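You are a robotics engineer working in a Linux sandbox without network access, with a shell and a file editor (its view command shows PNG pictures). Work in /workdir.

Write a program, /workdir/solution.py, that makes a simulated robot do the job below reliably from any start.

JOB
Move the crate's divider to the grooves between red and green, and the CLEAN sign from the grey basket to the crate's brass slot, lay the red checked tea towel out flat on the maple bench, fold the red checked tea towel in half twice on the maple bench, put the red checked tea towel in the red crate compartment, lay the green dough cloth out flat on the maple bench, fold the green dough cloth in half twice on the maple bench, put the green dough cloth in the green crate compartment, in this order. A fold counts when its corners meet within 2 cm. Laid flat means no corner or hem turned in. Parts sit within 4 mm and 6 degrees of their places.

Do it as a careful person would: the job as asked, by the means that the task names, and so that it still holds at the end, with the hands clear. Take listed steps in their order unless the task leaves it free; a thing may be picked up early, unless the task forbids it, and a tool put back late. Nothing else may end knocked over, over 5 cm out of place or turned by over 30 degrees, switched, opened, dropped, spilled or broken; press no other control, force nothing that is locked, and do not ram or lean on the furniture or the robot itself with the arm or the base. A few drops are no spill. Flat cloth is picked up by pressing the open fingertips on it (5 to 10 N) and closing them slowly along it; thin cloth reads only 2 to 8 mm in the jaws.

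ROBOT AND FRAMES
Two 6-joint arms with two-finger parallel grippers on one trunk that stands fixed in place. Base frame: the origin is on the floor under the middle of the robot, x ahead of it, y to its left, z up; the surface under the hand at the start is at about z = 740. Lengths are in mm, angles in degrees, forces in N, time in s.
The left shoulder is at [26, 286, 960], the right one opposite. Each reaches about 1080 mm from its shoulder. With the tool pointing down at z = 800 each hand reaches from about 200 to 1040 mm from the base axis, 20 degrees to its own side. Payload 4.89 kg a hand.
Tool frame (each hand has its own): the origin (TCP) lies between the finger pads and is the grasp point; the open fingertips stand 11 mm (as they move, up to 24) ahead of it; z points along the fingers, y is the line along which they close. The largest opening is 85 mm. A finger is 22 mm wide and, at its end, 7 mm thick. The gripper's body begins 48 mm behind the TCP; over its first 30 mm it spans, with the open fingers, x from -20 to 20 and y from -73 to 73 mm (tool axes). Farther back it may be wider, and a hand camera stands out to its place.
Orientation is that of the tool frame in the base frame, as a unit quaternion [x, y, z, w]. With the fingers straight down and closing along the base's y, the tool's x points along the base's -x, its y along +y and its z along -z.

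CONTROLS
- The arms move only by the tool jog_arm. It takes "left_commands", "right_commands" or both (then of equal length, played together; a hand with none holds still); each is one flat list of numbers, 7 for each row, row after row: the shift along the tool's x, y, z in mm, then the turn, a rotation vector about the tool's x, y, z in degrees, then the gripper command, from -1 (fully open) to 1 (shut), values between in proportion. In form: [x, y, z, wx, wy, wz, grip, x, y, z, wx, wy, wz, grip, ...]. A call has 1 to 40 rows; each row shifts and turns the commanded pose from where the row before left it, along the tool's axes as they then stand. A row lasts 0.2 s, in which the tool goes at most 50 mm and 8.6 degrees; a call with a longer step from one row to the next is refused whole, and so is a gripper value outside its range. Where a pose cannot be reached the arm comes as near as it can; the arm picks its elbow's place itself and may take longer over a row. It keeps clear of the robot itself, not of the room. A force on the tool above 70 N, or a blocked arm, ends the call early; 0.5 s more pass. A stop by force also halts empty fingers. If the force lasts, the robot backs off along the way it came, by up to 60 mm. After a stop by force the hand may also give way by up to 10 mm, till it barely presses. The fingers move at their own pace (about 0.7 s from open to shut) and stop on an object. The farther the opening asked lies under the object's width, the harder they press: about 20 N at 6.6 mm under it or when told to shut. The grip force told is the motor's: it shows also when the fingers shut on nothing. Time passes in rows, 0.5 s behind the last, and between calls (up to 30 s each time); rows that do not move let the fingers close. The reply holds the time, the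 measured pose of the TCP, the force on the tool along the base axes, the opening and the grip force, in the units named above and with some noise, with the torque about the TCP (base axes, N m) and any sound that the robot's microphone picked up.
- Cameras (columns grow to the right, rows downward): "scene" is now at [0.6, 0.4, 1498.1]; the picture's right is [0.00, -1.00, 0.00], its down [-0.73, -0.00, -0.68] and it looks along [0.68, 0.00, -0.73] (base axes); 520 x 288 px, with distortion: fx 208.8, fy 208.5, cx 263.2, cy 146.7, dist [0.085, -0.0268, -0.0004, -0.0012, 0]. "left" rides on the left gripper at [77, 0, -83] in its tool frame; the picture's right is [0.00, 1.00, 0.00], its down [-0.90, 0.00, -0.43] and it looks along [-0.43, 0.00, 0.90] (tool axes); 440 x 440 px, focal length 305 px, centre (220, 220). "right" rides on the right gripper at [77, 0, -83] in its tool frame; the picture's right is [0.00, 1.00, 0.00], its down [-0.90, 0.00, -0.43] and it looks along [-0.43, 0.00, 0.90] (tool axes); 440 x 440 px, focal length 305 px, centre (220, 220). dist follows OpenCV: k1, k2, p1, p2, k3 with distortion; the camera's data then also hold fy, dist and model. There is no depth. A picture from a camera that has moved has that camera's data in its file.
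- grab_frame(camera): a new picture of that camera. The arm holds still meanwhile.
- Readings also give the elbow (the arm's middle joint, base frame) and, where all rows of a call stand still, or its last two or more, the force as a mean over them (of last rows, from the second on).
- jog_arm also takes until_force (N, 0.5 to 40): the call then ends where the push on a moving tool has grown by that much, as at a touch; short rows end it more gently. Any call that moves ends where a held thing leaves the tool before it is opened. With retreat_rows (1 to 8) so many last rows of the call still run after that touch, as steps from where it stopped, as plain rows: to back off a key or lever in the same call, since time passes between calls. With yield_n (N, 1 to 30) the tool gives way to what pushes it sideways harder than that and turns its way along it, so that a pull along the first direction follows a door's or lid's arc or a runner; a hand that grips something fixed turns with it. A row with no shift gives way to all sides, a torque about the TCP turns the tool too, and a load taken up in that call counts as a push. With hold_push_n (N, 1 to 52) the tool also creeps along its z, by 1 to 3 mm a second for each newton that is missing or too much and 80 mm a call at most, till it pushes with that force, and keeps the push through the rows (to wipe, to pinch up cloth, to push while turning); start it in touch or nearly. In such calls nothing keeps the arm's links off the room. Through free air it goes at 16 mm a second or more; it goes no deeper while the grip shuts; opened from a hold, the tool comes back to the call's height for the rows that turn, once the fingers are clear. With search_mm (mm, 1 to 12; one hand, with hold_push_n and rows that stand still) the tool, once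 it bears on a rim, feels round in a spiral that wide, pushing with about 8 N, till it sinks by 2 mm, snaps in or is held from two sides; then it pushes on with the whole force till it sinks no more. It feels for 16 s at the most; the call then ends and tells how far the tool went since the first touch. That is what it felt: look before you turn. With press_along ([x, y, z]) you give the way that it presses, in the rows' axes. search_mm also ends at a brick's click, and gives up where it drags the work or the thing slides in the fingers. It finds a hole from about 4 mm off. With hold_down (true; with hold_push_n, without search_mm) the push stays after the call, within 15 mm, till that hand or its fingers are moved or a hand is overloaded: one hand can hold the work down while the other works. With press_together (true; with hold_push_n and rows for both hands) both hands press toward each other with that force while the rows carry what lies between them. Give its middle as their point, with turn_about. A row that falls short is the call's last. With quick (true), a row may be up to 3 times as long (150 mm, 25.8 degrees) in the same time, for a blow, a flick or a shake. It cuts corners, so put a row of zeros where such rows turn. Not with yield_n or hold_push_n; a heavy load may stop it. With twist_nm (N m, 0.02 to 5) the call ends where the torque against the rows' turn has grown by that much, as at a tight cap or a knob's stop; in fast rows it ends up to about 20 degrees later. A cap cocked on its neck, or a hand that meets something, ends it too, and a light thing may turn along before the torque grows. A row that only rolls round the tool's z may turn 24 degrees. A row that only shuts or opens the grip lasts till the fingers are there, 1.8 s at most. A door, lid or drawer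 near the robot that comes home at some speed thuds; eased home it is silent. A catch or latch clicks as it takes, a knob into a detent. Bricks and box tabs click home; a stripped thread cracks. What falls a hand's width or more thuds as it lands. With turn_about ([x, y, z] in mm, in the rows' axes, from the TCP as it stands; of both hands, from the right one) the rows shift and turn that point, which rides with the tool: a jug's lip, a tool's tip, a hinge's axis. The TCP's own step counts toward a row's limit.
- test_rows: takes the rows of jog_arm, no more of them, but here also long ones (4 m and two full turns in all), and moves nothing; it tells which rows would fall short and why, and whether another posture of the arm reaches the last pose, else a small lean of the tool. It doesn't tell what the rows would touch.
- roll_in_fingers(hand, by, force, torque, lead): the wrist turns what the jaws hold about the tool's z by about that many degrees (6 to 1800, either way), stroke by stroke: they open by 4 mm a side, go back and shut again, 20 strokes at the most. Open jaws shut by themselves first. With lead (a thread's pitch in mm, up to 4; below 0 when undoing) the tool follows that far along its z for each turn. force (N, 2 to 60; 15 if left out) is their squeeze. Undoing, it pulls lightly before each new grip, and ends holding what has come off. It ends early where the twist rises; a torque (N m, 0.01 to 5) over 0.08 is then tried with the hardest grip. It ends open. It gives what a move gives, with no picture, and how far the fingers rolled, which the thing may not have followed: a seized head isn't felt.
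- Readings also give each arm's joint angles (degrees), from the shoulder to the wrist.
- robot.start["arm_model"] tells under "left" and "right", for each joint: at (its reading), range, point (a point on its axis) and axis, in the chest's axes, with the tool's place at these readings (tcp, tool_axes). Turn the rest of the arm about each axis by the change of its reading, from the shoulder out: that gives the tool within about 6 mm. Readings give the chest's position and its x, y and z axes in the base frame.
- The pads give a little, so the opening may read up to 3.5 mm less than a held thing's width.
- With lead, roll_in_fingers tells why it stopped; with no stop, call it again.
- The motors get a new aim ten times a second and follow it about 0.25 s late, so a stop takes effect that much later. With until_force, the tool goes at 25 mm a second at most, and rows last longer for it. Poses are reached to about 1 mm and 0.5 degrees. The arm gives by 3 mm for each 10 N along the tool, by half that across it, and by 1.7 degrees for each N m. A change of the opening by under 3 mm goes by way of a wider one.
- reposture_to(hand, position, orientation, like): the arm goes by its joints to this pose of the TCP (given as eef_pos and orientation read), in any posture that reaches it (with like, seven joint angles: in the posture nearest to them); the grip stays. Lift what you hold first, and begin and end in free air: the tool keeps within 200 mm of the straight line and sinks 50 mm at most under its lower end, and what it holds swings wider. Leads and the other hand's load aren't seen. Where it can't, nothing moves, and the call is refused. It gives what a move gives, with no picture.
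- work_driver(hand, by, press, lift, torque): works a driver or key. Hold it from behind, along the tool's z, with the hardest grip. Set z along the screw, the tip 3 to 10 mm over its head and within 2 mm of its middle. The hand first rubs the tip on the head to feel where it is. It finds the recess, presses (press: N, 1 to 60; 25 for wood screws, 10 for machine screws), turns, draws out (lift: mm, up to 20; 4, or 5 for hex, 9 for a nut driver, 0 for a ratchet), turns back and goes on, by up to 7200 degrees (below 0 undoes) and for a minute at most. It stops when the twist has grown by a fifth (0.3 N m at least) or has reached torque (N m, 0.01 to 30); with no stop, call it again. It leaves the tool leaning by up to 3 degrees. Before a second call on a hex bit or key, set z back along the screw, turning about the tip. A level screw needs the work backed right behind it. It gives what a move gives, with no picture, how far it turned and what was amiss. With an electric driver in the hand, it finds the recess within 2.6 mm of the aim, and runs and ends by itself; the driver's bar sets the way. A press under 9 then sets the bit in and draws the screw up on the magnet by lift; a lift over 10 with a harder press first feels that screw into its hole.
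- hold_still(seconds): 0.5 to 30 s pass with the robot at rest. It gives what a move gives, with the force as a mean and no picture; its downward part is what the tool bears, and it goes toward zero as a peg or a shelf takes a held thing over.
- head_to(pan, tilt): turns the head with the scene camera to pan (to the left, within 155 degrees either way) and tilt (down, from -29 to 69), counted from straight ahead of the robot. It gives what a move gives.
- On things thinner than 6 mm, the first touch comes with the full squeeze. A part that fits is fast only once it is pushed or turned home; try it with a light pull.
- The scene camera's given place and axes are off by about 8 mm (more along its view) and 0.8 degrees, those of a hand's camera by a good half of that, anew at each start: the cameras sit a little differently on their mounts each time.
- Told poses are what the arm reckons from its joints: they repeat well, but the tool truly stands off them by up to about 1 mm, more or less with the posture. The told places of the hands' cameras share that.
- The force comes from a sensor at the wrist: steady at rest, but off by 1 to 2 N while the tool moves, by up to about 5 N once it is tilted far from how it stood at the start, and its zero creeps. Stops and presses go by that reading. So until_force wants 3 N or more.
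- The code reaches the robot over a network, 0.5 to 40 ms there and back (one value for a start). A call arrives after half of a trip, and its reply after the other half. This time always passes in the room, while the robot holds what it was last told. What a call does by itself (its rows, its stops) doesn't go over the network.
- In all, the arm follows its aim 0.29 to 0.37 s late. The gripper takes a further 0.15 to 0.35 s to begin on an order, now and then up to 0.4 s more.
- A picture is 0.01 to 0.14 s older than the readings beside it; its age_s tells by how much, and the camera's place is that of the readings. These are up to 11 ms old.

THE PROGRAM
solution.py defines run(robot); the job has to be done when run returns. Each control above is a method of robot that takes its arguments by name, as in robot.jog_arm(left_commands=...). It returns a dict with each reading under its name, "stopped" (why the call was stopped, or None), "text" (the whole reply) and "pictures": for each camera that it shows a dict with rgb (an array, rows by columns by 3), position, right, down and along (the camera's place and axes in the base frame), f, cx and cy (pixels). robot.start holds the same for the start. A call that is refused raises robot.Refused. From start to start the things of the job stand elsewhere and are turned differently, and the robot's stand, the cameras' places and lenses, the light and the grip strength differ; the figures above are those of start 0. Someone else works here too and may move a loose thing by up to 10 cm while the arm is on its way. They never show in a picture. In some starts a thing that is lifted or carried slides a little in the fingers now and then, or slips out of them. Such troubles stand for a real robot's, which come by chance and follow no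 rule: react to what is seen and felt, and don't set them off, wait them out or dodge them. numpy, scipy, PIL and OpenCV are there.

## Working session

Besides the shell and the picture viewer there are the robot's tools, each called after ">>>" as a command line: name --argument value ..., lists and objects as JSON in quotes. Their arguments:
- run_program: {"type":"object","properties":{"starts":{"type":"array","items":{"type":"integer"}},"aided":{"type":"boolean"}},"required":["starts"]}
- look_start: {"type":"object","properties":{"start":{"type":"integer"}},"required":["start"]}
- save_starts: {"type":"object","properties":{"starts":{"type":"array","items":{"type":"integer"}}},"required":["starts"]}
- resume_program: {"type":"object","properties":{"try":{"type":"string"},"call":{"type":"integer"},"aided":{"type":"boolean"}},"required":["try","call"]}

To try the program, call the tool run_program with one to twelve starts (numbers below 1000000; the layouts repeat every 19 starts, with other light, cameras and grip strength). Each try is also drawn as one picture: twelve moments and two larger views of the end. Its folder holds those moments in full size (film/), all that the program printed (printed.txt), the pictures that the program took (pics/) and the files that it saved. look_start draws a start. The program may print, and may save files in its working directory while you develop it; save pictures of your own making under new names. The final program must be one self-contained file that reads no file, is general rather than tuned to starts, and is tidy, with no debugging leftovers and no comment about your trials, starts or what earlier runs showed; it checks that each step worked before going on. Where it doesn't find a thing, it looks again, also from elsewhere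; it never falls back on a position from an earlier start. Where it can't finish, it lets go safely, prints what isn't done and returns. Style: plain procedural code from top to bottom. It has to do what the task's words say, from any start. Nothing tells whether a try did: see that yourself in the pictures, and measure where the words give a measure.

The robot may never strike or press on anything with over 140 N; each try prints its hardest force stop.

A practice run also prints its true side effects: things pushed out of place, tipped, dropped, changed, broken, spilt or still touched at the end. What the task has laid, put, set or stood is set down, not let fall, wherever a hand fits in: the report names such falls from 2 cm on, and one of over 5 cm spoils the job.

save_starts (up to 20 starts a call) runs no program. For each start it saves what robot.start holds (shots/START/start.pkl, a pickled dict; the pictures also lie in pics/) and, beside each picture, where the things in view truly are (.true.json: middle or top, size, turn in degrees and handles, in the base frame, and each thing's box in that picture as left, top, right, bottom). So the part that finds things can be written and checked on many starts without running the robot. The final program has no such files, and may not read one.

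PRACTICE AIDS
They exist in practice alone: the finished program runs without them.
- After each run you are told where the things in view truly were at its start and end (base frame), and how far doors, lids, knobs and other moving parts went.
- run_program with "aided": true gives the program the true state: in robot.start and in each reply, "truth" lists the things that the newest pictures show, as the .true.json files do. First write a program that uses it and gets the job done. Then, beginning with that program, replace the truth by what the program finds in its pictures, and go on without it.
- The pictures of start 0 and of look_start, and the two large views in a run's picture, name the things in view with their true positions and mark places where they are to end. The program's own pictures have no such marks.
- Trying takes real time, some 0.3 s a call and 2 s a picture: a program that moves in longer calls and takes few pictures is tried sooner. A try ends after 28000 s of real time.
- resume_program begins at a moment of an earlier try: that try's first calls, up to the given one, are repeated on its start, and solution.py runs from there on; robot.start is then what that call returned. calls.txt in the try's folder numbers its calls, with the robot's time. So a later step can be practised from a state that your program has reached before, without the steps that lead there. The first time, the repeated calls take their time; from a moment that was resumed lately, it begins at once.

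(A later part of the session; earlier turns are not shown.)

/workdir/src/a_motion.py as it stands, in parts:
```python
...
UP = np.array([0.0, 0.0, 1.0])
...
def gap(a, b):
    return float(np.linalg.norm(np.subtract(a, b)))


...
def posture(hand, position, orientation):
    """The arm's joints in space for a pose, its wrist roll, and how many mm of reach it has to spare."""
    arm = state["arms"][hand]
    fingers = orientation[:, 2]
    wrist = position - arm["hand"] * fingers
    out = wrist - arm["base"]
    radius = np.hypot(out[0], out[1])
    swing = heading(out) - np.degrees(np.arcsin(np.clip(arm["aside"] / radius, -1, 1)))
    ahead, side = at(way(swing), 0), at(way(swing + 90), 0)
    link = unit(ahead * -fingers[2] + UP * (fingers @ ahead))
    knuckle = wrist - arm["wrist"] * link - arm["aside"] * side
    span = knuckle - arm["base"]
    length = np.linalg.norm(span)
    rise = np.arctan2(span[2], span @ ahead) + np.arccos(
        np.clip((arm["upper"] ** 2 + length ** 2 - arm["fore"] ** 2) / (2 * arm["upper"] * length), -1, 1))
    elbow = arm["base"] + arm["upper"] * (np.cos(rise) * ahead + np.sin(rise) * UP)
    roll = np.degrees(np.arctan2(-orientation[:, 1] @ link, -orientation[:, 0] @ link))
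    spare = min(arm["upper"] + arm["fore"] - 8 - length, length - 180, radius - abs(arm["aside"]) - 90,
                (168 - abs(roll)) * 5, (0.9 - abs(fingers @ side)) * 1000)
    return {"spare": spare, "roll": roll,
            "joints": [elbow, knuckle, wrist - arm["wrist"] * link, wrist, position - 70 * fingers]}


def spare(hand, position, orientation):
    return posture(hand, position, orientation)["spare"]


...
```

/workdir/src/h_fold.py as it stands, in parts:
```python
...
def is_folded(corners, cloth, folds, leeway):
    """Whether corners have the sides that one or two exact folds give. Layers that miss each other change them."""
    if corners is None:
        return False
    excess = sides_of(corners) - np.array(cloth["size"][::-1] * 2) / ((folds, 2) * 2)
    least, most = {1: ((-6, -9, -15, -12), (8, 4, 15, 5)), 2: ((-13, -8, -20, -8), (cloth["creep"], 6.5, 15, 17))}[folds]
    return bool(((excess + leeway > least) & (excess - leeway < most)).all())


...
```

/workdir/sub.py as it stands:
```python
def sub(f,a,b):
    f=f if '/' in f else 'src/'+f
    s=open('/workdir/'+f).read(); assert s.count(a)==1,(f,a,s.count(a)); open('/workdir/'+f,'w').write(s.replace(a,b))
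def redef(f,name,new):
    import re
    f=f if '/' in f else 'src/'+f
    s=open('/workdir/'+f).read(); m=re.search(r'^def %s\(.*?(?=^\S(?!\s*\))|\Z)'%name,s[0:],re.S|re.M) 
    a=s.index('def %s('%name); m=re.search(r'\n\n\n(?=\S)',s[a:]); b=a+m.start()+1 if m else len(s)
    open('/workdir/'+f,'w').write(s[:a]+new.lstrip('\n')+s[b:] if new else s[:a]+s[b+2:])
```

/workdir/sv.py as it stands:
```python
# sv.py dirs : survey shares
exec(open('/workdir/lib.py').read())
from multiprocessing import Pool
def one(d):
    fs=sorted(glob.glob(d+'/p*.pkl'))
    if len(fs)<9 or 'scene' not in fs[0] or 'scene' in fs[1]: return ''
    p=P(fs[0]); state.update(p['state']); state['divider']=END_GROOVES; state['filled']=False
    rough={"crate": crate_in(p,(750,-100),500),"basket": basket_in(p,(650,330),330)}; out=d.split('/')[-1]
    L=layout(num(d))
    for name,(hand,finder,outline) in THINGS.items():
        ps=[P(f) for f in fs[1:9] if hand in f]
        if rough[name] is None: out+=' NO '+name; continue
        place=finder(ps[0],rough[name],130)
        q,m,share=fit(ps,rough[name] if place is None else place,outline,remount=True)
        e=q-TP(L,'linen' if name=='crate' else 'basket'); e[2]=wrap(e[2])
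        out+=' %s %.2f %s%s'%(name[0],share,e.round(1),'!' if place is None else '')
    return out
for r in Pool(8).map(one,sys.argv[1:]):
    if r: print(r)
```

```bash
cd /workdir && grep -n is_wood src/*.py | cut -c1-120; python3 sv.py runs/059_start116 runs/057_start104; cat f2m.py; python3 f2m.py 51 54 55 56 57 59 | cut -c1-2500
```

```text
src/c_find.py:32:def is_wood(rgb):
src/c_find.py:148:                          lambda rgb: (is_wood(rgb),), basket_stencils)
src/c_find.py:157:    wood = is_wood(rgb) & (rgb[..., 0] > 0.62 * usual[0]) & (hue(rgb, WARMTH) > 0.75 * hue(usual, WARM
059_start116 c 0.99 [-0.2 -0.5 -0.5] b 0.64 [2.6 0.4 0.2]
057_start104 c 0.98 [-0.2  0.3  0.5] b 0.97 [-0.2  1.1  0.4]
# f2m.py RUNS : true moves of the far (bottom) corners and of the carried corners in each second fold
exec(open('/workdir/lib.py').read())
import re
def v(x): return '(%s)'%','.join('%d'%a for a in np.round(x))
out=[]
for run in map(int,sys.argv[1:]):
  for d in dirs(run):
    for name,n,rest in re.findall(r'== F2 (\w+) #(\d+) t=\d+ (\d.*)',open(d+'/log.txt').read()):
        fs=[f for f in sorted(glob.glob(d+'/p*.pkl')) if int(f.split('/')[-1][1:4])<=int(n)]
        ps=[P(f) for f in fs[-16:]]; i=[k for k,p in enumerate(ps) if 'see' in p['who']][-2]
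        ps=[p for p in ps[i:] if p['cam']=='right']; cs=[np.array(TT(p,name)['own_corners']) for p in ps]
        far=cs[0][:,0]>cs[0][:,0].mean(); o=cs[0][far].mean(0)
        out.append('%s %d/%d '%(name,run,num(d))+'far '+''.join(v((c[far].mean(0)-o)[:2]) for c in cs[1:])+' top '+''.join(v(c[~far].mean(0)-o) for c in cs[-2:])+' '+re.sub(r'far.*\) ','',rest))
print('\n'.join(sorted(out)))
dou 51/41 far (-6,4)(-10,1)(-4,2) top (-30,3,71)(-3,0,4) 136 138 136 145 S 12
dou 51/42 far (-10,8)(-12,6)(-18,3) top (-31,2,66)(5,10,0) 143 136 141 148 S 26
dou 51/48 far (-9,9)(-10,8)(-16,2) top (-29,4,70)(25,21,1) 154 139 145 150 S 48
dou 51/49 far (-6,3)(-8,4)(-6,3) top (-33,8,66)(-6,10,6) 138 139 138 147 S 14
dou 51/51 far (-8,10)(-9,9)(-6,8) top (-34,1,66)(-11,4,8) 137 144 138 144 S 17
dou 51/52 far (-4,-2)(-6,-2)(1,-3) top (-34,6,66)(-4,-1,4) 139 140 144 146 S 15
dou 51/55 far (-7,3)(-8,2)(-5,0) top (-35,2,64)(-10,1,10) 138 147 137 144 S 18
dou 54/102 far (-6,3)(-8,3)(-2,1) top (-28,0,69)(-2,-5,5) 139 142 132 145 S 15
dou 54/86 far (-9,10)(-9,10)(10,6) top (-31,-2,67)(21,6,7) 133 141 132 149 S 20
dou 54/87 far (-4,-1)(-4,-1)(0,0) top (-32,8,62)(-2,3,16) 136 146 136 161 S 33
dou 54/88 far (-7,4)(-8,3)(6,2) top (-32,-8,64)(-2,-8,5) 136 147 139 142 S 18
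dou 54/89 far (-10,12)(-11,10)(-7,8) top (-28,-2,68)(4,6,2) 136 137 137 151 S 16
dou 54/90 far (-7,12)(-9,11)(-12,8) top (-57,25,50)(8,18,1) 135 147 136 159 S 46
dou 54/92 far (-8,3)(-12,10)(-9,10) top (-32,-1,67)(-8,4,4) 137 138 133 149 S 15
dou 54/94 far (-6,4)(-8,4)(4,4) top (-28,-2,68)(6,0,4) 138 142 135 145 S 12
dou 55/0 far (-9,6)(-15,8)(-11,7)(-11,6)(-11,6)(-11,6) top (-9,4,3)(-9,4,3) 140 136 139 144 S 15
dou 55/114 far (-1,-1)(8,-4)(11,-4)(12,-8)(12,-8)(12,-8) top (32,-30,6)(32,-30,6) 148 138 133 138 S 80
dou 55/133 far (-6,-3)(-4,-2)(-4,-2)(-5,-4)(-5,-4)(2,-3)(4,-3)(4,-4)(4,-4) top (7,1,14)(7,1,14) 138 143 130 142 S 28
dou 55/152 far (-8,5)(-14,6)(-13,4)(-9,4)(-9,4)(-9,4) top (5,10,7)(5,10,7) 142 139 130 147 S 25
dou 55/171 far (-8,6)(-12,5)(-8,5)(-4,4)(-4,4)(-4,4) top (2,-2,2)(2,-2,2) 144 139 133 144 S 19
dou 55/19 far (-6,7)(-9,6)(-9,6)(-9,6)(-9,6)(-4,6)(0,7)(0,7)(0,7) top (4,3,4)(4,3,4) 139 141 134 145 S 13
dou 55/190 far (-8,4)(-13,3)(-13,2)(-14,2)(-14,2)(-11,2)(-11,2)(-10,2)(-10,2) top (-7,0,2)(-7,0,2) 142 142 133 141 S 16
dou 55/209 far (-12,0)(-16,-4)(-20,-4)(-22,-4)(-22,-4)(-22,-4) top (-46,54,1)(-46,54,1) 139 145 131 150 S 124
dou 55/38 far (-8,6)(-9,6)(-6,6)(2,7)(2,7)(2,7) top (4,0,6)(4,0,6) 141 147 125 141 S 15
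dou 55/57 far (-12,12)(-11,9)(-11,6)(-7,4)(-7,4)(-7,4) top (-35,42,1)(-35,42,1) 147 126 135 146 S 115
dou 55/76 far (-8,7)(-8,6)(-8,6)(-8,6)(-8,6)(-4,6)(3,6)(3,6)(3,6) top (6,1,4)(6,1,4) 137 142 134 144 S 12
dou 56/152 far (-7,-2)(4,-3) top (-26,2,65)(4,-4,8) 139 138 132 144 S 11
dou 56/19 far (-6,-2)(6,0) top (-23,18,64)(8,18,3) 141 152 136 143 S 23
dou 56/190 far (-10,-1)(-4,-4) top (-29,4,64)(0,-4,4) 141 139 128 145 S 11
dou 56/209 far (-8,2)(0,-1) top (-36,-14,64)(-16,-17,0) 136 156 132 159 S 46
dou 56/57 far (-8,10)(-3,9) top (-28,0,64)(2,4,8) 142 135 146 142 S 19
dou 56/95 far (-8,-2)(-4,-3) top (-28,11,68)(0,4,3) 141 141 138 142 S 14
dou 57/104 far (-6,3)(-7,2)(-2,1) top (-30,0,67)(-2,-3,7) 138 145 133 144 S 17
dou 57/106 far (-10,12)(-12,10)(2,12) top (-32,0,64)(-2,10,29) 124 143 138 155 S 32
dou 57/106 far (-6,6)(-8,6)(-6,4) top (-31,0,66)(-6,-2,4) 137 144 135 145 S 12
dou 57/107 far (-6,9)(-8,8)(-4,6) top (-28,0,67)(0,0,6) 138 140 136 146 S 13
dou 57/107 far (-8,2)(-8,2)(0,4) top (-27,10,64)(0,12,2) 139 141 139 146 S 12
dou 57/108 far (-5,5)(-8,6)(-6,4) top (-30,2,63)(-7,2,4) 138 139 136 144 S 9
dou 57/111 far (-11,6)(-13,5)(7,10) top (-26,1,70)(9,2,6) 122 143 135 145 S 16
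dou 57/111 far (-12,18)(-12,18)(1,16) top (-23,0,70)(18,15,5) 138 141 139 150 S 25
dou 57/112 far (-7,4)(-8,4)(-1,3) top (-31,1,67)(0,2,6) 136 139 135 147 S 11
dou 57/113 far (-10,8)(-11,9)(-10,8) top (-27,0,67)(-1,6,2) 141 139 136 145 S 14
dou 59/114 far (-8,6)(1,6) top (-36,-2,63)(2,6,6) 137 140 135 145 S 9
dou 59/117 far (-8,10)(-12,13) top (-36,1,60)(-6,7,4) 139 145 136 151 S 16
dou 59/118 far (-10,-6)(1,-6) top (-35,3,63)(2,-6,6) 139 139 139 144 S 11
dou 59/119 far (-7,6)(4,6) top (-36,2,66)(2,4,6) 138 139 136 145 S 12
dou 59/120 far (-11,2)(2,2) top (-36,0,65)(4,-2,4) 137 140 136 145 S 12
dou 59/121 far (-10,6)(-6,6) top (-33,4,60)(0,10,4) 139 141 132 145 S 12
dou 59/125 far (-10,9)(-12,6) top (-35,-1,70)(-8,0,4) 135 144 136 146 S 14
dou 59/127 far (-7,3)(-2,2) top (-36,-2,68)(0,-4,5) 141 147 132 145 S 15
dou 59/129 far (-9,10)(-12,8) top (-34,4,66)(-5,6,2) 136 139 128 150 S 15
dou 59/131 far (-10,8)(-1,6) top (-34,-2,68)(2,0,4) 139 142 132 145 S 14
tea 51/41 far (-2,8)(1,10)(2,8) top (-26,8,76)(11,16,2) 145 210 150 224 S 14
tea 51/42 far (-2,5)(0,5)(4,6) top (-26,5,74)(6,9,2) 143 210 148 223 S 10
tea 51/48 far (-4,5)(-2,6)(-2,5) top (-24,4,76)(6,8,3) 144 211 150 226 S 13
tea 51/49 far (-6,-2)(-5,-2)(-4,-3) top (-24,6,67)(4,2,-4) 150 210 150 215 S 13
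tea 51/51 far (-2,2)(3,3)(6,3) top (-28,6,74)(6,7,4) 148 210 151 225 S 8
tea 51/52 far (-4,6)(-2,6)(4,8) top (-30,9,74)(0,11,4) 148 210 150 222 S 11
tea 51/55 far (-2,3)(-4,3)(1,2) top (-26,9,71)(3,6,4) 148 211 153 222 S 14
tea 51/63 far (0,0) top (-294,12,-6)(-294,12,-6) 299 207 302 211 S 296
tea 54/100 far (0,0)(9,0)(26,6) top (-18,-14,76)(27,-16,4) 143 207 158 217 S 33
tea 54/101 far (-4,1)(2,2)(13,3) top (-26,6,78)(17,4,4) 138 212 152 219 S 11
tea 54/102 far (-4,6)(-2,6)(-4,4) top (-28,0,72)(-1,6,2) 150 210 147 223 S 11
tea 54/85 far (-2,0)(-3,0)(6,0) top (-32,6,72)(3,0,2) 147 211 144 214 S 9
tea 54/86 far (-4,1)(3,2)(12,4) top (-30,4,74)(6,4,4) 140 212 141 219 S 11
tea 54/87 far (-4,0)(-4,-2)(6,2) top (-24,-9,70)(5,-12,4) 144 213 148 216 S 25
tea 54/88 far (-4,1)(0,2)(3,2) top (-29,6,76)(0,5,4) 142 210 149 222 S 10
tea 54/89 far (-5,0)(-1,1)(6,2) top (-29,2,71)(4,4,4) 149 210 147 222 S 9
tea 54/90 far (-3,2)(2,4)(6,4) top (-28,2,72)(6,4,8) 148 210 148 217 S 14
tea 54/92 far (-5,2)(-2,4)(15,6) top (-31,2,70)(12,4,3) 143 213 147 217 S 11
tea 54/94 far (-12,-8)(-10,-8)(2,-8) top (-34,2,58)(0,-3,17) 146 213 156 221 S 31
tea 57/104 far (-4,3)(-4,3)(-6,0) top (-30,3,72)(4,0,6) 151 214 148 223 S 16
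tea 57/104 far (-5,0)(-6,0)(-12,-3) top (-28,-1,73)(-1,-3,2) 153 211 141 221 S 13
tea 57/106 far (-6,1)(-5,1)(0,3) top (-28,2,70)(-2,2,4) 146 211 151 219 S 7
tea 57/107 far (-6,3)(-5,4)(4,3) top (-11,-4,70)(19,-5,0) 141 209 153 224 S 34
tea 57/108 far (-4,4)(-4,4)(0,6) top (-25,6,71)(2,7,6) 145 208 151 222 S 9
tea 57/110 far (-6,6)(-6,6)(-10,4) top (-21,-1,72)(5,0,2) 145 208 150 220 S 29
tea 57/111 far (-4,4)(-4,4)(-2,6) top (-14,-3,76)(14,-2,10) 150 207 151 216 S 38
tea 57/112 far (-7,2)(-5,2)(5,1) top (-30,4,70)(4,4,2) 149 210 153 220 S 8
tea 57/113 far (-6,0)(-5,0)(-2,-1) top (-26,-1,62)(2,0,5) 146 210 150 217 S 15
tea 59/114 far (0,2)(6,4) top (-36,0,68)(2,2,6) 149 213 149 219 S 9
tea 59/117 far (0,6)(0,5) top (-36,4,69)(2,8,4) 150 211 147 223 S 12
tea 59/118 far (0,6)(7,6) top (-40,2,60)(-3,8,4) 142 214 142 215 S 16
tea 59/119 far (-2,4)(6,4) top (-34,5,70)(4,6,4) 149 208 151 222 S 7
tea 59/120 far (-6,2)(0,2) top (-36,4,72)(2,7,7) 149 211 151 223 S 12
tea 59/121 far (-5,2)(0,2) top (-38,5,68)(-2,6,4) 148 208 147 223 S 11
tea 59/123 far (-6,1)(-4,1) top (-33,-7,70)(-2,-10,4) 150 222 139 221 S 18
tea 59/123 far (-7,2)(-6,0) top (-35,-6,72)(-3,-6,7) 151 219 142 222 S 14
tea 59/125 far (-2,0)(4,0) top (-32,2,68)(2,1,3) 148 210 147 219 S 5
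tea 59/127 far (-1,0)(8,0) top (-34,0,69)(4,-1,6) 143 210 144 213 S 10
tea 59/129 far (-5,2)(2,2) top (-36,5,70)(-2,4,3) 148 212 153 221 S 8
tea 59/131 far (0,2)(13,2) top (-36,3,71)(9,3,4) 140 212 144 218 S 10
```

```bash
cd /workdir && cat src/d_plates.py src/d_fallen.py exp/e30.py
```

```text
# ---------------------------------------------------------------- moving the divider

def hover(u, flip, z):
    """Hold the right hand over the crate and find the crate from there."""
    for _ in range(3):
        crate = state["crate"]
        travel({"right": (at(world(crate, (u, 0)), z), tool(crate[2] + flip))}, rest=3)
        place, _, share = fit([photo("right")], crate, crate_edges)
        if share > 0.25:
            state["crate"] = place
            return
        travel({"right": viewpoint("right", at(crate, 765), 520)}, rest=2)
        picture = photo("right")
        place = crate_in(picture, crate, 150)
        if place is not None:
            state["crate"] = fit([picture], place, crate_edges)[0]
    raise RuntimeError("the crate cannot be found")


def is_seated(top):
    """Let go of an upright plate and press on it lightly. Tells whether its top is where it should be."""
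    set_jaws({"right": 22}, rest=0)
    rise("right", top + TIPS + 40)
    set_jaws({"right": 0}, rest=0)
    z = lower("right", top + TIPS - 6, 5) - TIPS
    rise("right")
    return abs(z - top) < 3


def ease_divider_in(flip, grip):
    """Work the held divider into the grooves, first one lower corner and then the other. Tells whether it went down."""
    crate = state["crate"]

    def held(u, v, z, tilt, yaw):
        twist = turn(UP * yaw) @ turn(at(way(crate[2]) * -tilt, 0))
        corner = at(world(crate, (u, DIVIDER_HALF + v)), CRATE_RIM + z)
        return corner + twist @ at(way(crate[2] - 90) * DIVIDER_HALF, grip - FLOOR), twist @ tool(crate[2] + flip), None

    sway = [1, -1] * 3 + [0]
    first = [held(5 * side, -2.5, z, 4.5, 0) for side, z in zip(sway, np.linspace(-2, -10, 7))]
    shove = [held(u, v, -11, 4.5, 0) for u, v in ((2, 1), (-2, 4), (0, 6.5), (0, 5.5))]
    second = [held(0, 5.5, -11, tilt, yaw * side)
              for side, tilt, yaw in zip(sway, np.linspace(2.2, -0.8, 7), np.linspace(1.3, 3, 7))] + [held(0, 5.5, -15, 0, 0)]
    move({"right": [held(0, -2.5, 12, 4.5, 0)]}, speed=100)
    stopped = move({"right": first + shove + second}, speed=20, until_force=10)
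    return not stopped and lower("right", grip - 3, 12) < grip + 8


def regrip_divider(flip, grip):
    """Stand the held divider aslant in the crate, turn it loosely until the walls centre it, and take it anew."""
    yaw = state["crate"][2] + flip
    travel({"right": (at(world(state["crate"], (-90, 0)), grip + 35), tool(yaw + 25))}, height=grip + 90)
    if opening("right") > 2:
        lower("right", grip - 6, 10)
        set_jaws({"right": 9.5}, rest=0)
        lower("right", grip)
        move({"right": [(None, tool(yaw + slant), None) for slant in (20, 15, 10, 5, 0, -5, 2, 0)]})
        set_jaws({"right": 0}, rest=0)


def grooves(u):
    return at(world(state["crate"], (u, 0)), state["crate"][2])


def move_divider():
    slide("crate", state["aside"]["crate"])
    grip = DIVIDER_TOP - 12
    for _ in range(6):
        in_end_grooves = not shows_red_end(find("crate"), state["crate"])
        state["divider"] = END_GROOVES if in_end_grooves else None
        place = grooves(END_GROOVES) if in_end_grooves else recover(DIVIDER, [grooves(-60), grooves(60), free_spot()])
        place = grooves(0) if place is None else place
        flip = upright(state["crate"], grip, state["crate"][2] + np.array([90, -90])) - state["crate"][2]
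        yaw = min(place[2] + np.array([90, -90]), key=lambda yaw: abs(wrap(yaw - state["crate"][2] - flip)))
        if take("right", at(place, grip + ground_at(place) - FLOOR), tool(yaw), 22, 42):
            move({"right": [(at(pose("right")[0], grip + 55), None, None)]}, speed=60)
            state["divider"] = None
            for attempt in range(4):
                if attempt or not in_end_grooves:
                    regrip_divider(flip, grip)
                hover(0, flip, grip + 125)
                if opening("right") < 2 or ease_divider_in(flip, grip):
                    break
            if is_seated(DIVIDER_TOP):
                state["divider"] = 0
                return
    raise RuntimeError("the divider does not go into the grooves")


# ---------------------------------------------------------------- moving the sign

SIGN_GRIP = SIGN_TOP + 6


def sign_top_in(picture, place, top):
    """Middle of the sign's top edge near a place, or None."""
    table = np.array([[at(world(place, (u, v)), top) for v in np.arange(-45, 45.1, 0.25)] for u in np.arange(-8, 8.1, 0.25)])
    pale = sample(picture, table).min(axis=-1).astype(np.float32)
    stencil = np.pad(np.ones((17, 241), np.float32), ((10, 10), (24, 24)))
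    score = cv2.matchTemplate(pale, stencil, cv2.TM_CCOEFF_NORMED)
    row, column = np.unravel_index(score.argmax(), score.shape)
    return table[row + 18, column + 144, :2] if score.max() > 0.5 else None


def take_sign(place, ground):
    """Look at the standing sign from above and take it. Tells whether it is held."""
    facing, grip = tool(place[2] - 90), SIGN_GRIP + ground - FLOOR
    travel({"left": (at((640, 450), 1280), tool()), "right": (at(world(place, (0, -25)), grip + 85), facing)}, OPEN, rest=2)
    spot = sign_top_in(photo("right"), place, SIGN_TOP + ground - FLOOR)
    return spot is not None and take("right", at(spot, grip), facing, 24, 25)


def retake_sign():
    """Take the sign from wherever it has got to. Tells whether it is held."""
    place = recover(SIGN, [free_spot(), grooves(SLOT - 40), pocket() + (30, -70, 0), free_spot() + (250, 0, 0),
                           grooves(-100), state["basket"]])
    if place is not None:
        place[2] = upright(place, SIGN_GRIP, place[2] + np.array([90, -90])) + 90
        if take_sign(place, ground_at(place)):
            return True
    find("crate")
    find("basket")
    travel({"left": parked("left")})
    return take_sign(pocket(), FLOOR) or take_sign(grooves(SLOT), FLOOR)


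def pocket():
    return at(world(state["basket"], (POCKET, 0)), state["basket"][2])


def carry_sign():
    """Lift the sign and carry it to the slot, keeping over the bare bench. Tells whether it got there."""
    move({"right": [(pose("right")[0] + UP * 55, None, None)]}, speed=60)
    basket, crate = state["basket"], state["crate"]
    route = [(world(basket, (POCKET + 5, 190)), basket[2]), (world(crate, (SLOT + 10, 0)) + (0, 200), crate[2])]
    for point, yaw in route[int(pose("right")[0][1] < basket[1] - 100):]:
        travel({"right": (at(point, CLEAR), tool(yaw - 90))})
        if opening("right") < 1:
            return False
    hover(SLOT, -90, SIGN_GRIP + 120)
    return True


def feel_sign_in():
    """Set the held sign down into the brass slot, trying places round about where it meets the rim."""
    crate = state["crate"]
    offsets = sorted(itertools.product((0, 1.4, -1.4, 2.8), (0, 2, -2, 4, -4)), key=lambda o: np.hypot(1.8 * o[0], o[1]))
    for offset in offsets[:13]:
        move({"right": [(at(pose("right")[0], SIGN_GRIP + 56), None, None),
                        (at(world(crate, np.add((SLOT, 0), offset)), SIGN_GRIP + 56), tool(crate[2] - 90), None)]}, 100, rest=1)
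        if opening("right") < 1:
            break
        if lower("right", SIGN_GRIP - 2, 7) < SIGN_GRIP + 22:
            return True
    return False


def stand_sign():
    """Stand the held sign squarely on the bench, so that it can be taken anew."""
    place = free_spot()
    travel({"right": (at(place, SIGN_GRIP + 20), tool(place[2] - 90))}, height=SIGN_GRIP + 80)
    lower("right", SIGN_GRIP - 10, 8)
    for width in (7.5, 24):
        set_jaws({"right": width}, rest=0)


def move_sign():
    goal = state["aside"]["basket"].copy()
    goal[0] = max(goal[0], state["bench"][0] + 270)
    while spare("right", at(world(goal, (POCKET, -40)), SIGN_GRIP + 110), tool(90)) < 10 and goal[1] > 0:
        goal[1] -= 20
    slide("basket", goal)
    for attempt in range(6):
        if (retake_sign() if attempt else take_sign(pocket(), FLOOR)) and carry_sign():
            if not feel_sign_in() and opening("right") > 1:
                stand_sign()
            elif is_seated(SIGN_TOP):
                return
    raise RuntimeError("the sign does not go into the slot")


# ---------------------------------------------------------------- recovering a plate that has slipped
# The place of a standing plate points the way it faces, that of a lying one to its top.

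def paleness(picture, table):
    rgb = sample(picture, table)
    return np.uint8(np.clip(2.0 * rgb[..., 2] - 0.8 * rgb.max(axis=-1), 0, 255))


def lettering(picture, table):
    red = sample(picture, table)[..., 0]
    return 1 - (red + 20.0) / (cv2.morphologyEx(red, cv2.MORPH_CLOSE, np.ones((21, 21))) + 20.0)


def brownness(picture, table):
    red = hue(cv2.GaussianBlur(sample(picture, table), (0, 0), 1.5), REDNESS)
    free = ~behind(picture, table, "basket") & (table[..., :2] > state["bench"] + 10).all(axis=-1)
    return np.uint8(np.interp(red, (-0.02, 0.06, 0.11, 0.2), (0, 240, 240, 0)) * free)


SIGN = {"half": np.array([35.0, 30.0]), "body": 70, "fill": 1.0, "edges": 60,
        "shade": paleness, "mark": lettering, "marked": (15, 0)}
DIVIDER = {"half": np.array([33.0, 118.0]), "body": 45, "fill": 0.78, "edges": 68,
           "shade": brownness, "mark": brownness, "marked": (-23, 75)}
FINE = 0.75


def patches(image, table, least, most):
    """Middle, heading across, sides and area of each bright patch of an image, at any level, with an area in a range."""
    for level in range(20, 240, 4):
        for cells in cv2.findContours(np.uint8(image > level), cv2.RETR_LIST, cv2.CHAIN_APPROX_SIMPLE)[0]:
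            if least < cv2.contourArea(cells) * FINE ** 2 < most and 30 < cells.min() and cells.max() < len(image) - 30:
                outline = table[cells[:, 0, 1], cells[:, 0, 0], :2].astype(np.float32)
                middle, sides, angle = cv2.minAreaRect(outline)
                if np.median(image[cv2.fillPoly(np.zeros_like(image), [cells], 1) > 0]) > level + 8:
                    yield at(middle, angle + 90 * (sides[0] > sides[1])), np.sort(sides), area(outline)


def lying_in(picture, plate, middle):
    """Place at which a plate lies flat, or None. The lettering, or the divider's wide foot, tells the way round."""
    def marking(place):
        band = world(place, np.add(plate["marked"], list(itertools.product(range(-4, 5), range(-19, 20)))))
        return mark[tuple(np.int32((band - table[0, 0, :2]) / FINE).T)].mean()

    table, size = grid(middle, 270, FLOOR, FINE), np.sort(2 * plate["half"])
    shade, mark = plate["shade"](picture, table), plate["mark"](picture, table)
    face = cv2.morphologyEx(cv2.medianBlur(shade, 5), cv2.MORPH_OPEN, np.ones((5, 5)))
    options = [(0.3, None)]
    for place, sides, extent in patches(face, table, *size.prod() * plate["fill"] * np.array([0.66, 1.3])):
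        blank, marked = sorted((place + (0, 0, spin + 90 * (plate is SIGN)) for spin in (0, 180)), key=marking)
        if marking(marked) > 0.01 + 1.3 * marking(blank):
            options.append((abs(extent / sides.prod() - plate["fill"]) + np.abs(sides / size - 1).sum() / 3, marked))
    return min(options, key=lambda option: option[0])[1]


def standing_in(picture, plate, middle):
    """Place at which a plate stands outside the middle grooves, showing there at each of its heights, or None."""
    tables = [grid(middle, 270, BENCH + part * plate["body"], FINE) for part in (0.96, 0.6, 0.35)]
    shades = [cv2.medianBlur(plate["shade"](picture, table), 3) for table in tables]
    options, length = [(0.4, None)], 2 * plate["half"][1]
    for place, sides, extent in patches(np.min(shades, axis=0), tables[0], 2 * length, 20 * length):
        top = shades[0][tuple(np.int32((place[:2] - tables[0][0, 0, :2]) / FINE))]
        if (top > 1.2 * np.percentile(shades[0], 80) and (place[:2] > state["bench"]).all()
                and not within(local(state["crate"], place[:2]), (STRIP, CRATE_SIDE))):
            options.append((plate["fill"] - extent / sides.prod() + 2 * abs(sides[1] / length - 1), place))
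    return min(options, key=lambda option: option[0])[1]


def find_plate(plate, middles):
    """Look round about some places for a plate, and again from close by. Gives its place and whether it stands."""
    for middle in middles:
        picture = look("right", at(middle, BENCH), 430)
        for finder in (lying_in, standing_in):
            rough = finder(picture, plate, middle)
            if rough is not None:
                place = finder(look("right", at(world(rough, (30, 0)), BENCH), 250 + plate["half"][1], 20), plate, rough)
                if place is not None and gap(place[:2], rough[:2]) < 20:
                    return place, finder is standing_in
    return None, False


def ground_at(point):
    """Height of what a thing may rest on at a point."""
    if within(local(state["basket"], point[:2]), BASKET_HALF):
        return FLOOR + 25
    return FLOOR if within(local(state["crate"], point[:2]) + (12, 0), (188, CRATE_SIDE)) else BENCH


def room_at(point):
    """Distance of a point from the nearest wall of the basket or of a compartment."""
    crate = np.abs(np.abs(local(state["crate"], point)) - (92, 0)) - (92, CRATE_SIDE)
    return min(abs(crate.max()), abs((np.abs(local(state["basket"], point)) - BASKET_HALF).max()))


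def free_spot():
    """A place on the bare bench beside the crate, pointing away from the right arm."""
    spot = np.array([max(state["bench"][0] + 120, 520), state["crate"][1] + 275])
    return at(spot, bearing("right", spot))


def upright(xy, z, yaws):
    """Of some headings for the right hand's camera, that with which the arm stands best at a place."""
    return max(yaws, key=lambda yaw: spare("right", at(xy, z), tool(yaw)) - abs(wrap(yaw)) / 100)


def draw_clear(place):
    """Slide a lying plate away from the walls under the fingertips."""
    path = [place[:2]]
    for _ in range(6):
        path.append(max((path[-1] + 10 * way(angle) for angle in range(0, 360, 15)), key=room_at))
    settle_on({"right": (path[0], tool(upright(place, FLOOR, heading(path[3] - path[0]) + np.array([0, 180]))))}, 0, CRATE_RIM)
    press("right", 5)
    move({"right": [(at(point, pose("right")[0][2]), None, None) for point in path]}, speed=30, hold_push_n=5)


def take_by_edges(point, facing, width):
    """Shut the fingers on two edges of a lying plate that are so far apart. Tells whether it is held."""
    settle_on({"right": (point, facing)}, width + 16, ground_at(point) + 5)
    press("right", 7)
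    gather(["right"], width - 14, 7, 3)
    return abs(opening("right") - width) < 8


def shift_plate(plate, place, goal):
    """Carry a lying plate to a place on the bench."""
    spin, width = np.clip(wrap(goal[2] - place[2]), -150, 150), 2 * plate["half"].min()
    yaw = max(place[2] + 90 * (plate is DIVIDER) + np.array([0, 180]), key=lambda yaw: min(
        spare("right", at(place, FLOOR), tool(yaw)), spare("right", at(goal, FLOOR), tool(yaw + spin))))
    if take_by_edges(place[:2], tool(yaw), width):
        rise("right", BASKET_RIM + 45)
        travel({"right": (at(goal, BENCH + 40), tool(yaw + spin))}, height=BASKET_RIM + 45)
        lower("right", BENCH + tips_ahead(width), 4)
    set_jaws({"right": width + 16}, rest=0)


def raise_plate(plate, place):
    """Take a lying plate near its top and turn it up onto its bottom edge. Tells whether it was held until it stood."""
    half, width = plate["half"][0], plate["edges"]
    if take_by_edges(world(place, (half - 11, 0)), tool(place[2], -50), width):
        (position, facing), quarter = pose("right"), leaning(90, place[2])
        position = at(place, BENCH) + quarter @ (position - at(world(place, (-half, 0)), BENCH + 2.5))
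        travel({"right": (position + UP * 6, quarter @ facing)}, height=BENCH + 115, rest=1)
        move({"right": [(position - UP * 6, None, None)]}, speed=5, until_force=4)
    held = abs(opening("right") - width) < 8
    set_jaws({"right": width + 16}, 4, 0)
    return held


def recover(plate, middles):
    """Look for a plate and stand it on the bench if it lies flat. Gives the place where it stands, or None."""
    goal, likely = free_spot(), []
    for _ in range(7):
        place, stands = find_plate(plate, likely + middles)
        if place is None or stands:
            return place
        likely = [place, goal]
        if room_at(place[:2]) < 65 and (plate is SIGN or abs(local(state["crate"], place[:2])[0]) > 90):
            draw_clear(place)
        elif gap(place[:2], goal[:2]) > 40 or abs(wrap(place[2] - goal[2])) > 35:
            shift_plate(plate, place, goal)
            likely.reverse()
        elif raise_plate(plate, place):
            return place
    return None
@guarded
def run(robot):
    robot=dwake(robot); D['verbose']=False
    rng=np.random.default_rng(seed()); D['it']='divider'
    def log(*names):
        for n in names:
            def g(*a,n=n,f=globals()[n]):
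                r=f(*a)
                if n!='find_plate': snap('right')
                t=T(D['it'])
                print('== %s #%d'%(n,D['calls']),(r[0] is not None and r[0].round().tolist(),r[1]) if n=='find_plate' else r,'o',opening('right'),v3(t['centre']),t.get('yaw'),t.get('tilt'))
                if n=='find_plate' and r[0] is None:
                    D['miss']=D.get('miss',0)+1
                    if D['miss']>2: D['miss']=0; raise RuntimeError('lost')
                return r
            globals()[n]=g
    log('ease_divider_in','feel_sign_in','is_seated','take_by_edges','find_plate','raise_plate','draw_clear','take_sign')
    survey(); plan_room()
    drops=[['flatred','flatgreen','stand','wall'][seed()%4]]
    h=hover
    def hv(u,flip,z):
        if drops and D['it']=='divider':
            kind=drops.pop(0); k=state['crate']; print('== DROP',kind)
            u0,lean={'flatred':(-90,rng.choice([-25,25])),'flatgreen':(80,rng.choice([-25,25])),'stand':(rng.choice([-120,-40,25]),0),'wall':(-135,25)}[kind]
            travel({'right':(at(world(k,(u0,0)),830),leaning(lean,k[2])@tool(k[2]+flip+rng.choice([-12,12])))})
            set_jaws({'right':50})
        h(u,flip,z)
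    globals()['hover']=hv
    try: move_divider()
    except RuntimeError as e: print('## ',e); return
    D['it']='sign'; D['miss']=0
    drops+=['bench',['crate','basket','slot','stand'][seed()//4%4]]
    c=carry_sign; fs=feel_sign_in
    def g():
        if not drops: globals()['feel_sign_in']=fs; return c()
        kind=drops.pop(0); print('== DROP',kind)
        if kind=='stand': globals()['feel_sign_in']=lambda:False; return c()
        rise('right',880); b,k=state['basket'],state['crate']
        a,e=world(b,(POCKET+5,150)),world(k,(SLOT+10,0))+(0,160)
        p={'bench':a+(e-a)*rng.random(),'crate':world(k,(SLOT-rng.uniform(55,70),rng.uniform(-80,80))),'basket':world(b,(POCKET-rng.uniform(25,50),rng.uniform(0,40))),'slot':world(k,(SLOT+5,rng.uniform(-70,70)))}[kind]
        travel({'right':(at(p,885),leaning(20*(kind=='crate'),k[2])@tool(rng.uniform(-90,90) if kind=='bench' else 90+rng.uniform(-5,5)))})
        move({'right':[(at(p+(0,-1),885),None,30),(at(p+(0,-(60 if kind=='bench' else 5)),885),None,30)]},100)
        return False
    globals()['carry_sign']=g
    try: move_sign(); print('== DONE')
    except RuntimeError as e: print('## ',e)
```

```bash
cd /workdir && cat > /tmp/ed.py <<'EOF'
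from sub import *
sub('src/h_fold.py','(cloth["creep"], 6.5, 15, 17)','(cloth["creep"], 10, 15, 17)')
sub('src/a_motion.py','''    """The arm's joints in space for a pose, its wrist roll, and how many mm of reach it has to spare."""''','''    """The wrist's roll at a pose, and how many mm of reach the arm has to spare."""''')
sub('src/a_motion.py','''    knuckle = wrist - arm["wrist"] * link - arm["aside"] * side
    span = knuckle - arm["base"]
    length = np.linalg.norm(span)
    rise = np.arctan2(span[2], span @ ahead) + np.arccos(
        np.clip((arm["upper"] ** 2 + length ** 2 - arm["fore"] ** 2) / (2 * arm["upper"] * length), -1, 1))
    elbow = arm["base"] + arm["upper"] * (np.cos(rise) * ahead + np.sin(rise) * UP)
''','''    length = gap(wrist - arm["wrist"] * link - arm["aside"] * side, arm["base"])
''')
sub('src/a_motion.py','''    return {"spare": spare, "roll": roll,
            "joints": [elbow, knuckle, wrist - arm["wrist"] * link, wrist, position - 70 * fingers]}''','''    return {"spare": spare, "roll": roll}''')
EOF
PYTHONPATH=/workdir python3 /tmp/ed.py; cat src/*.py > solution.py; python3 -m pyflakes solution.py; awk 'length>130' solution.py | wc -l
```

```text
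4
python3.13: No module named pyflakes
```

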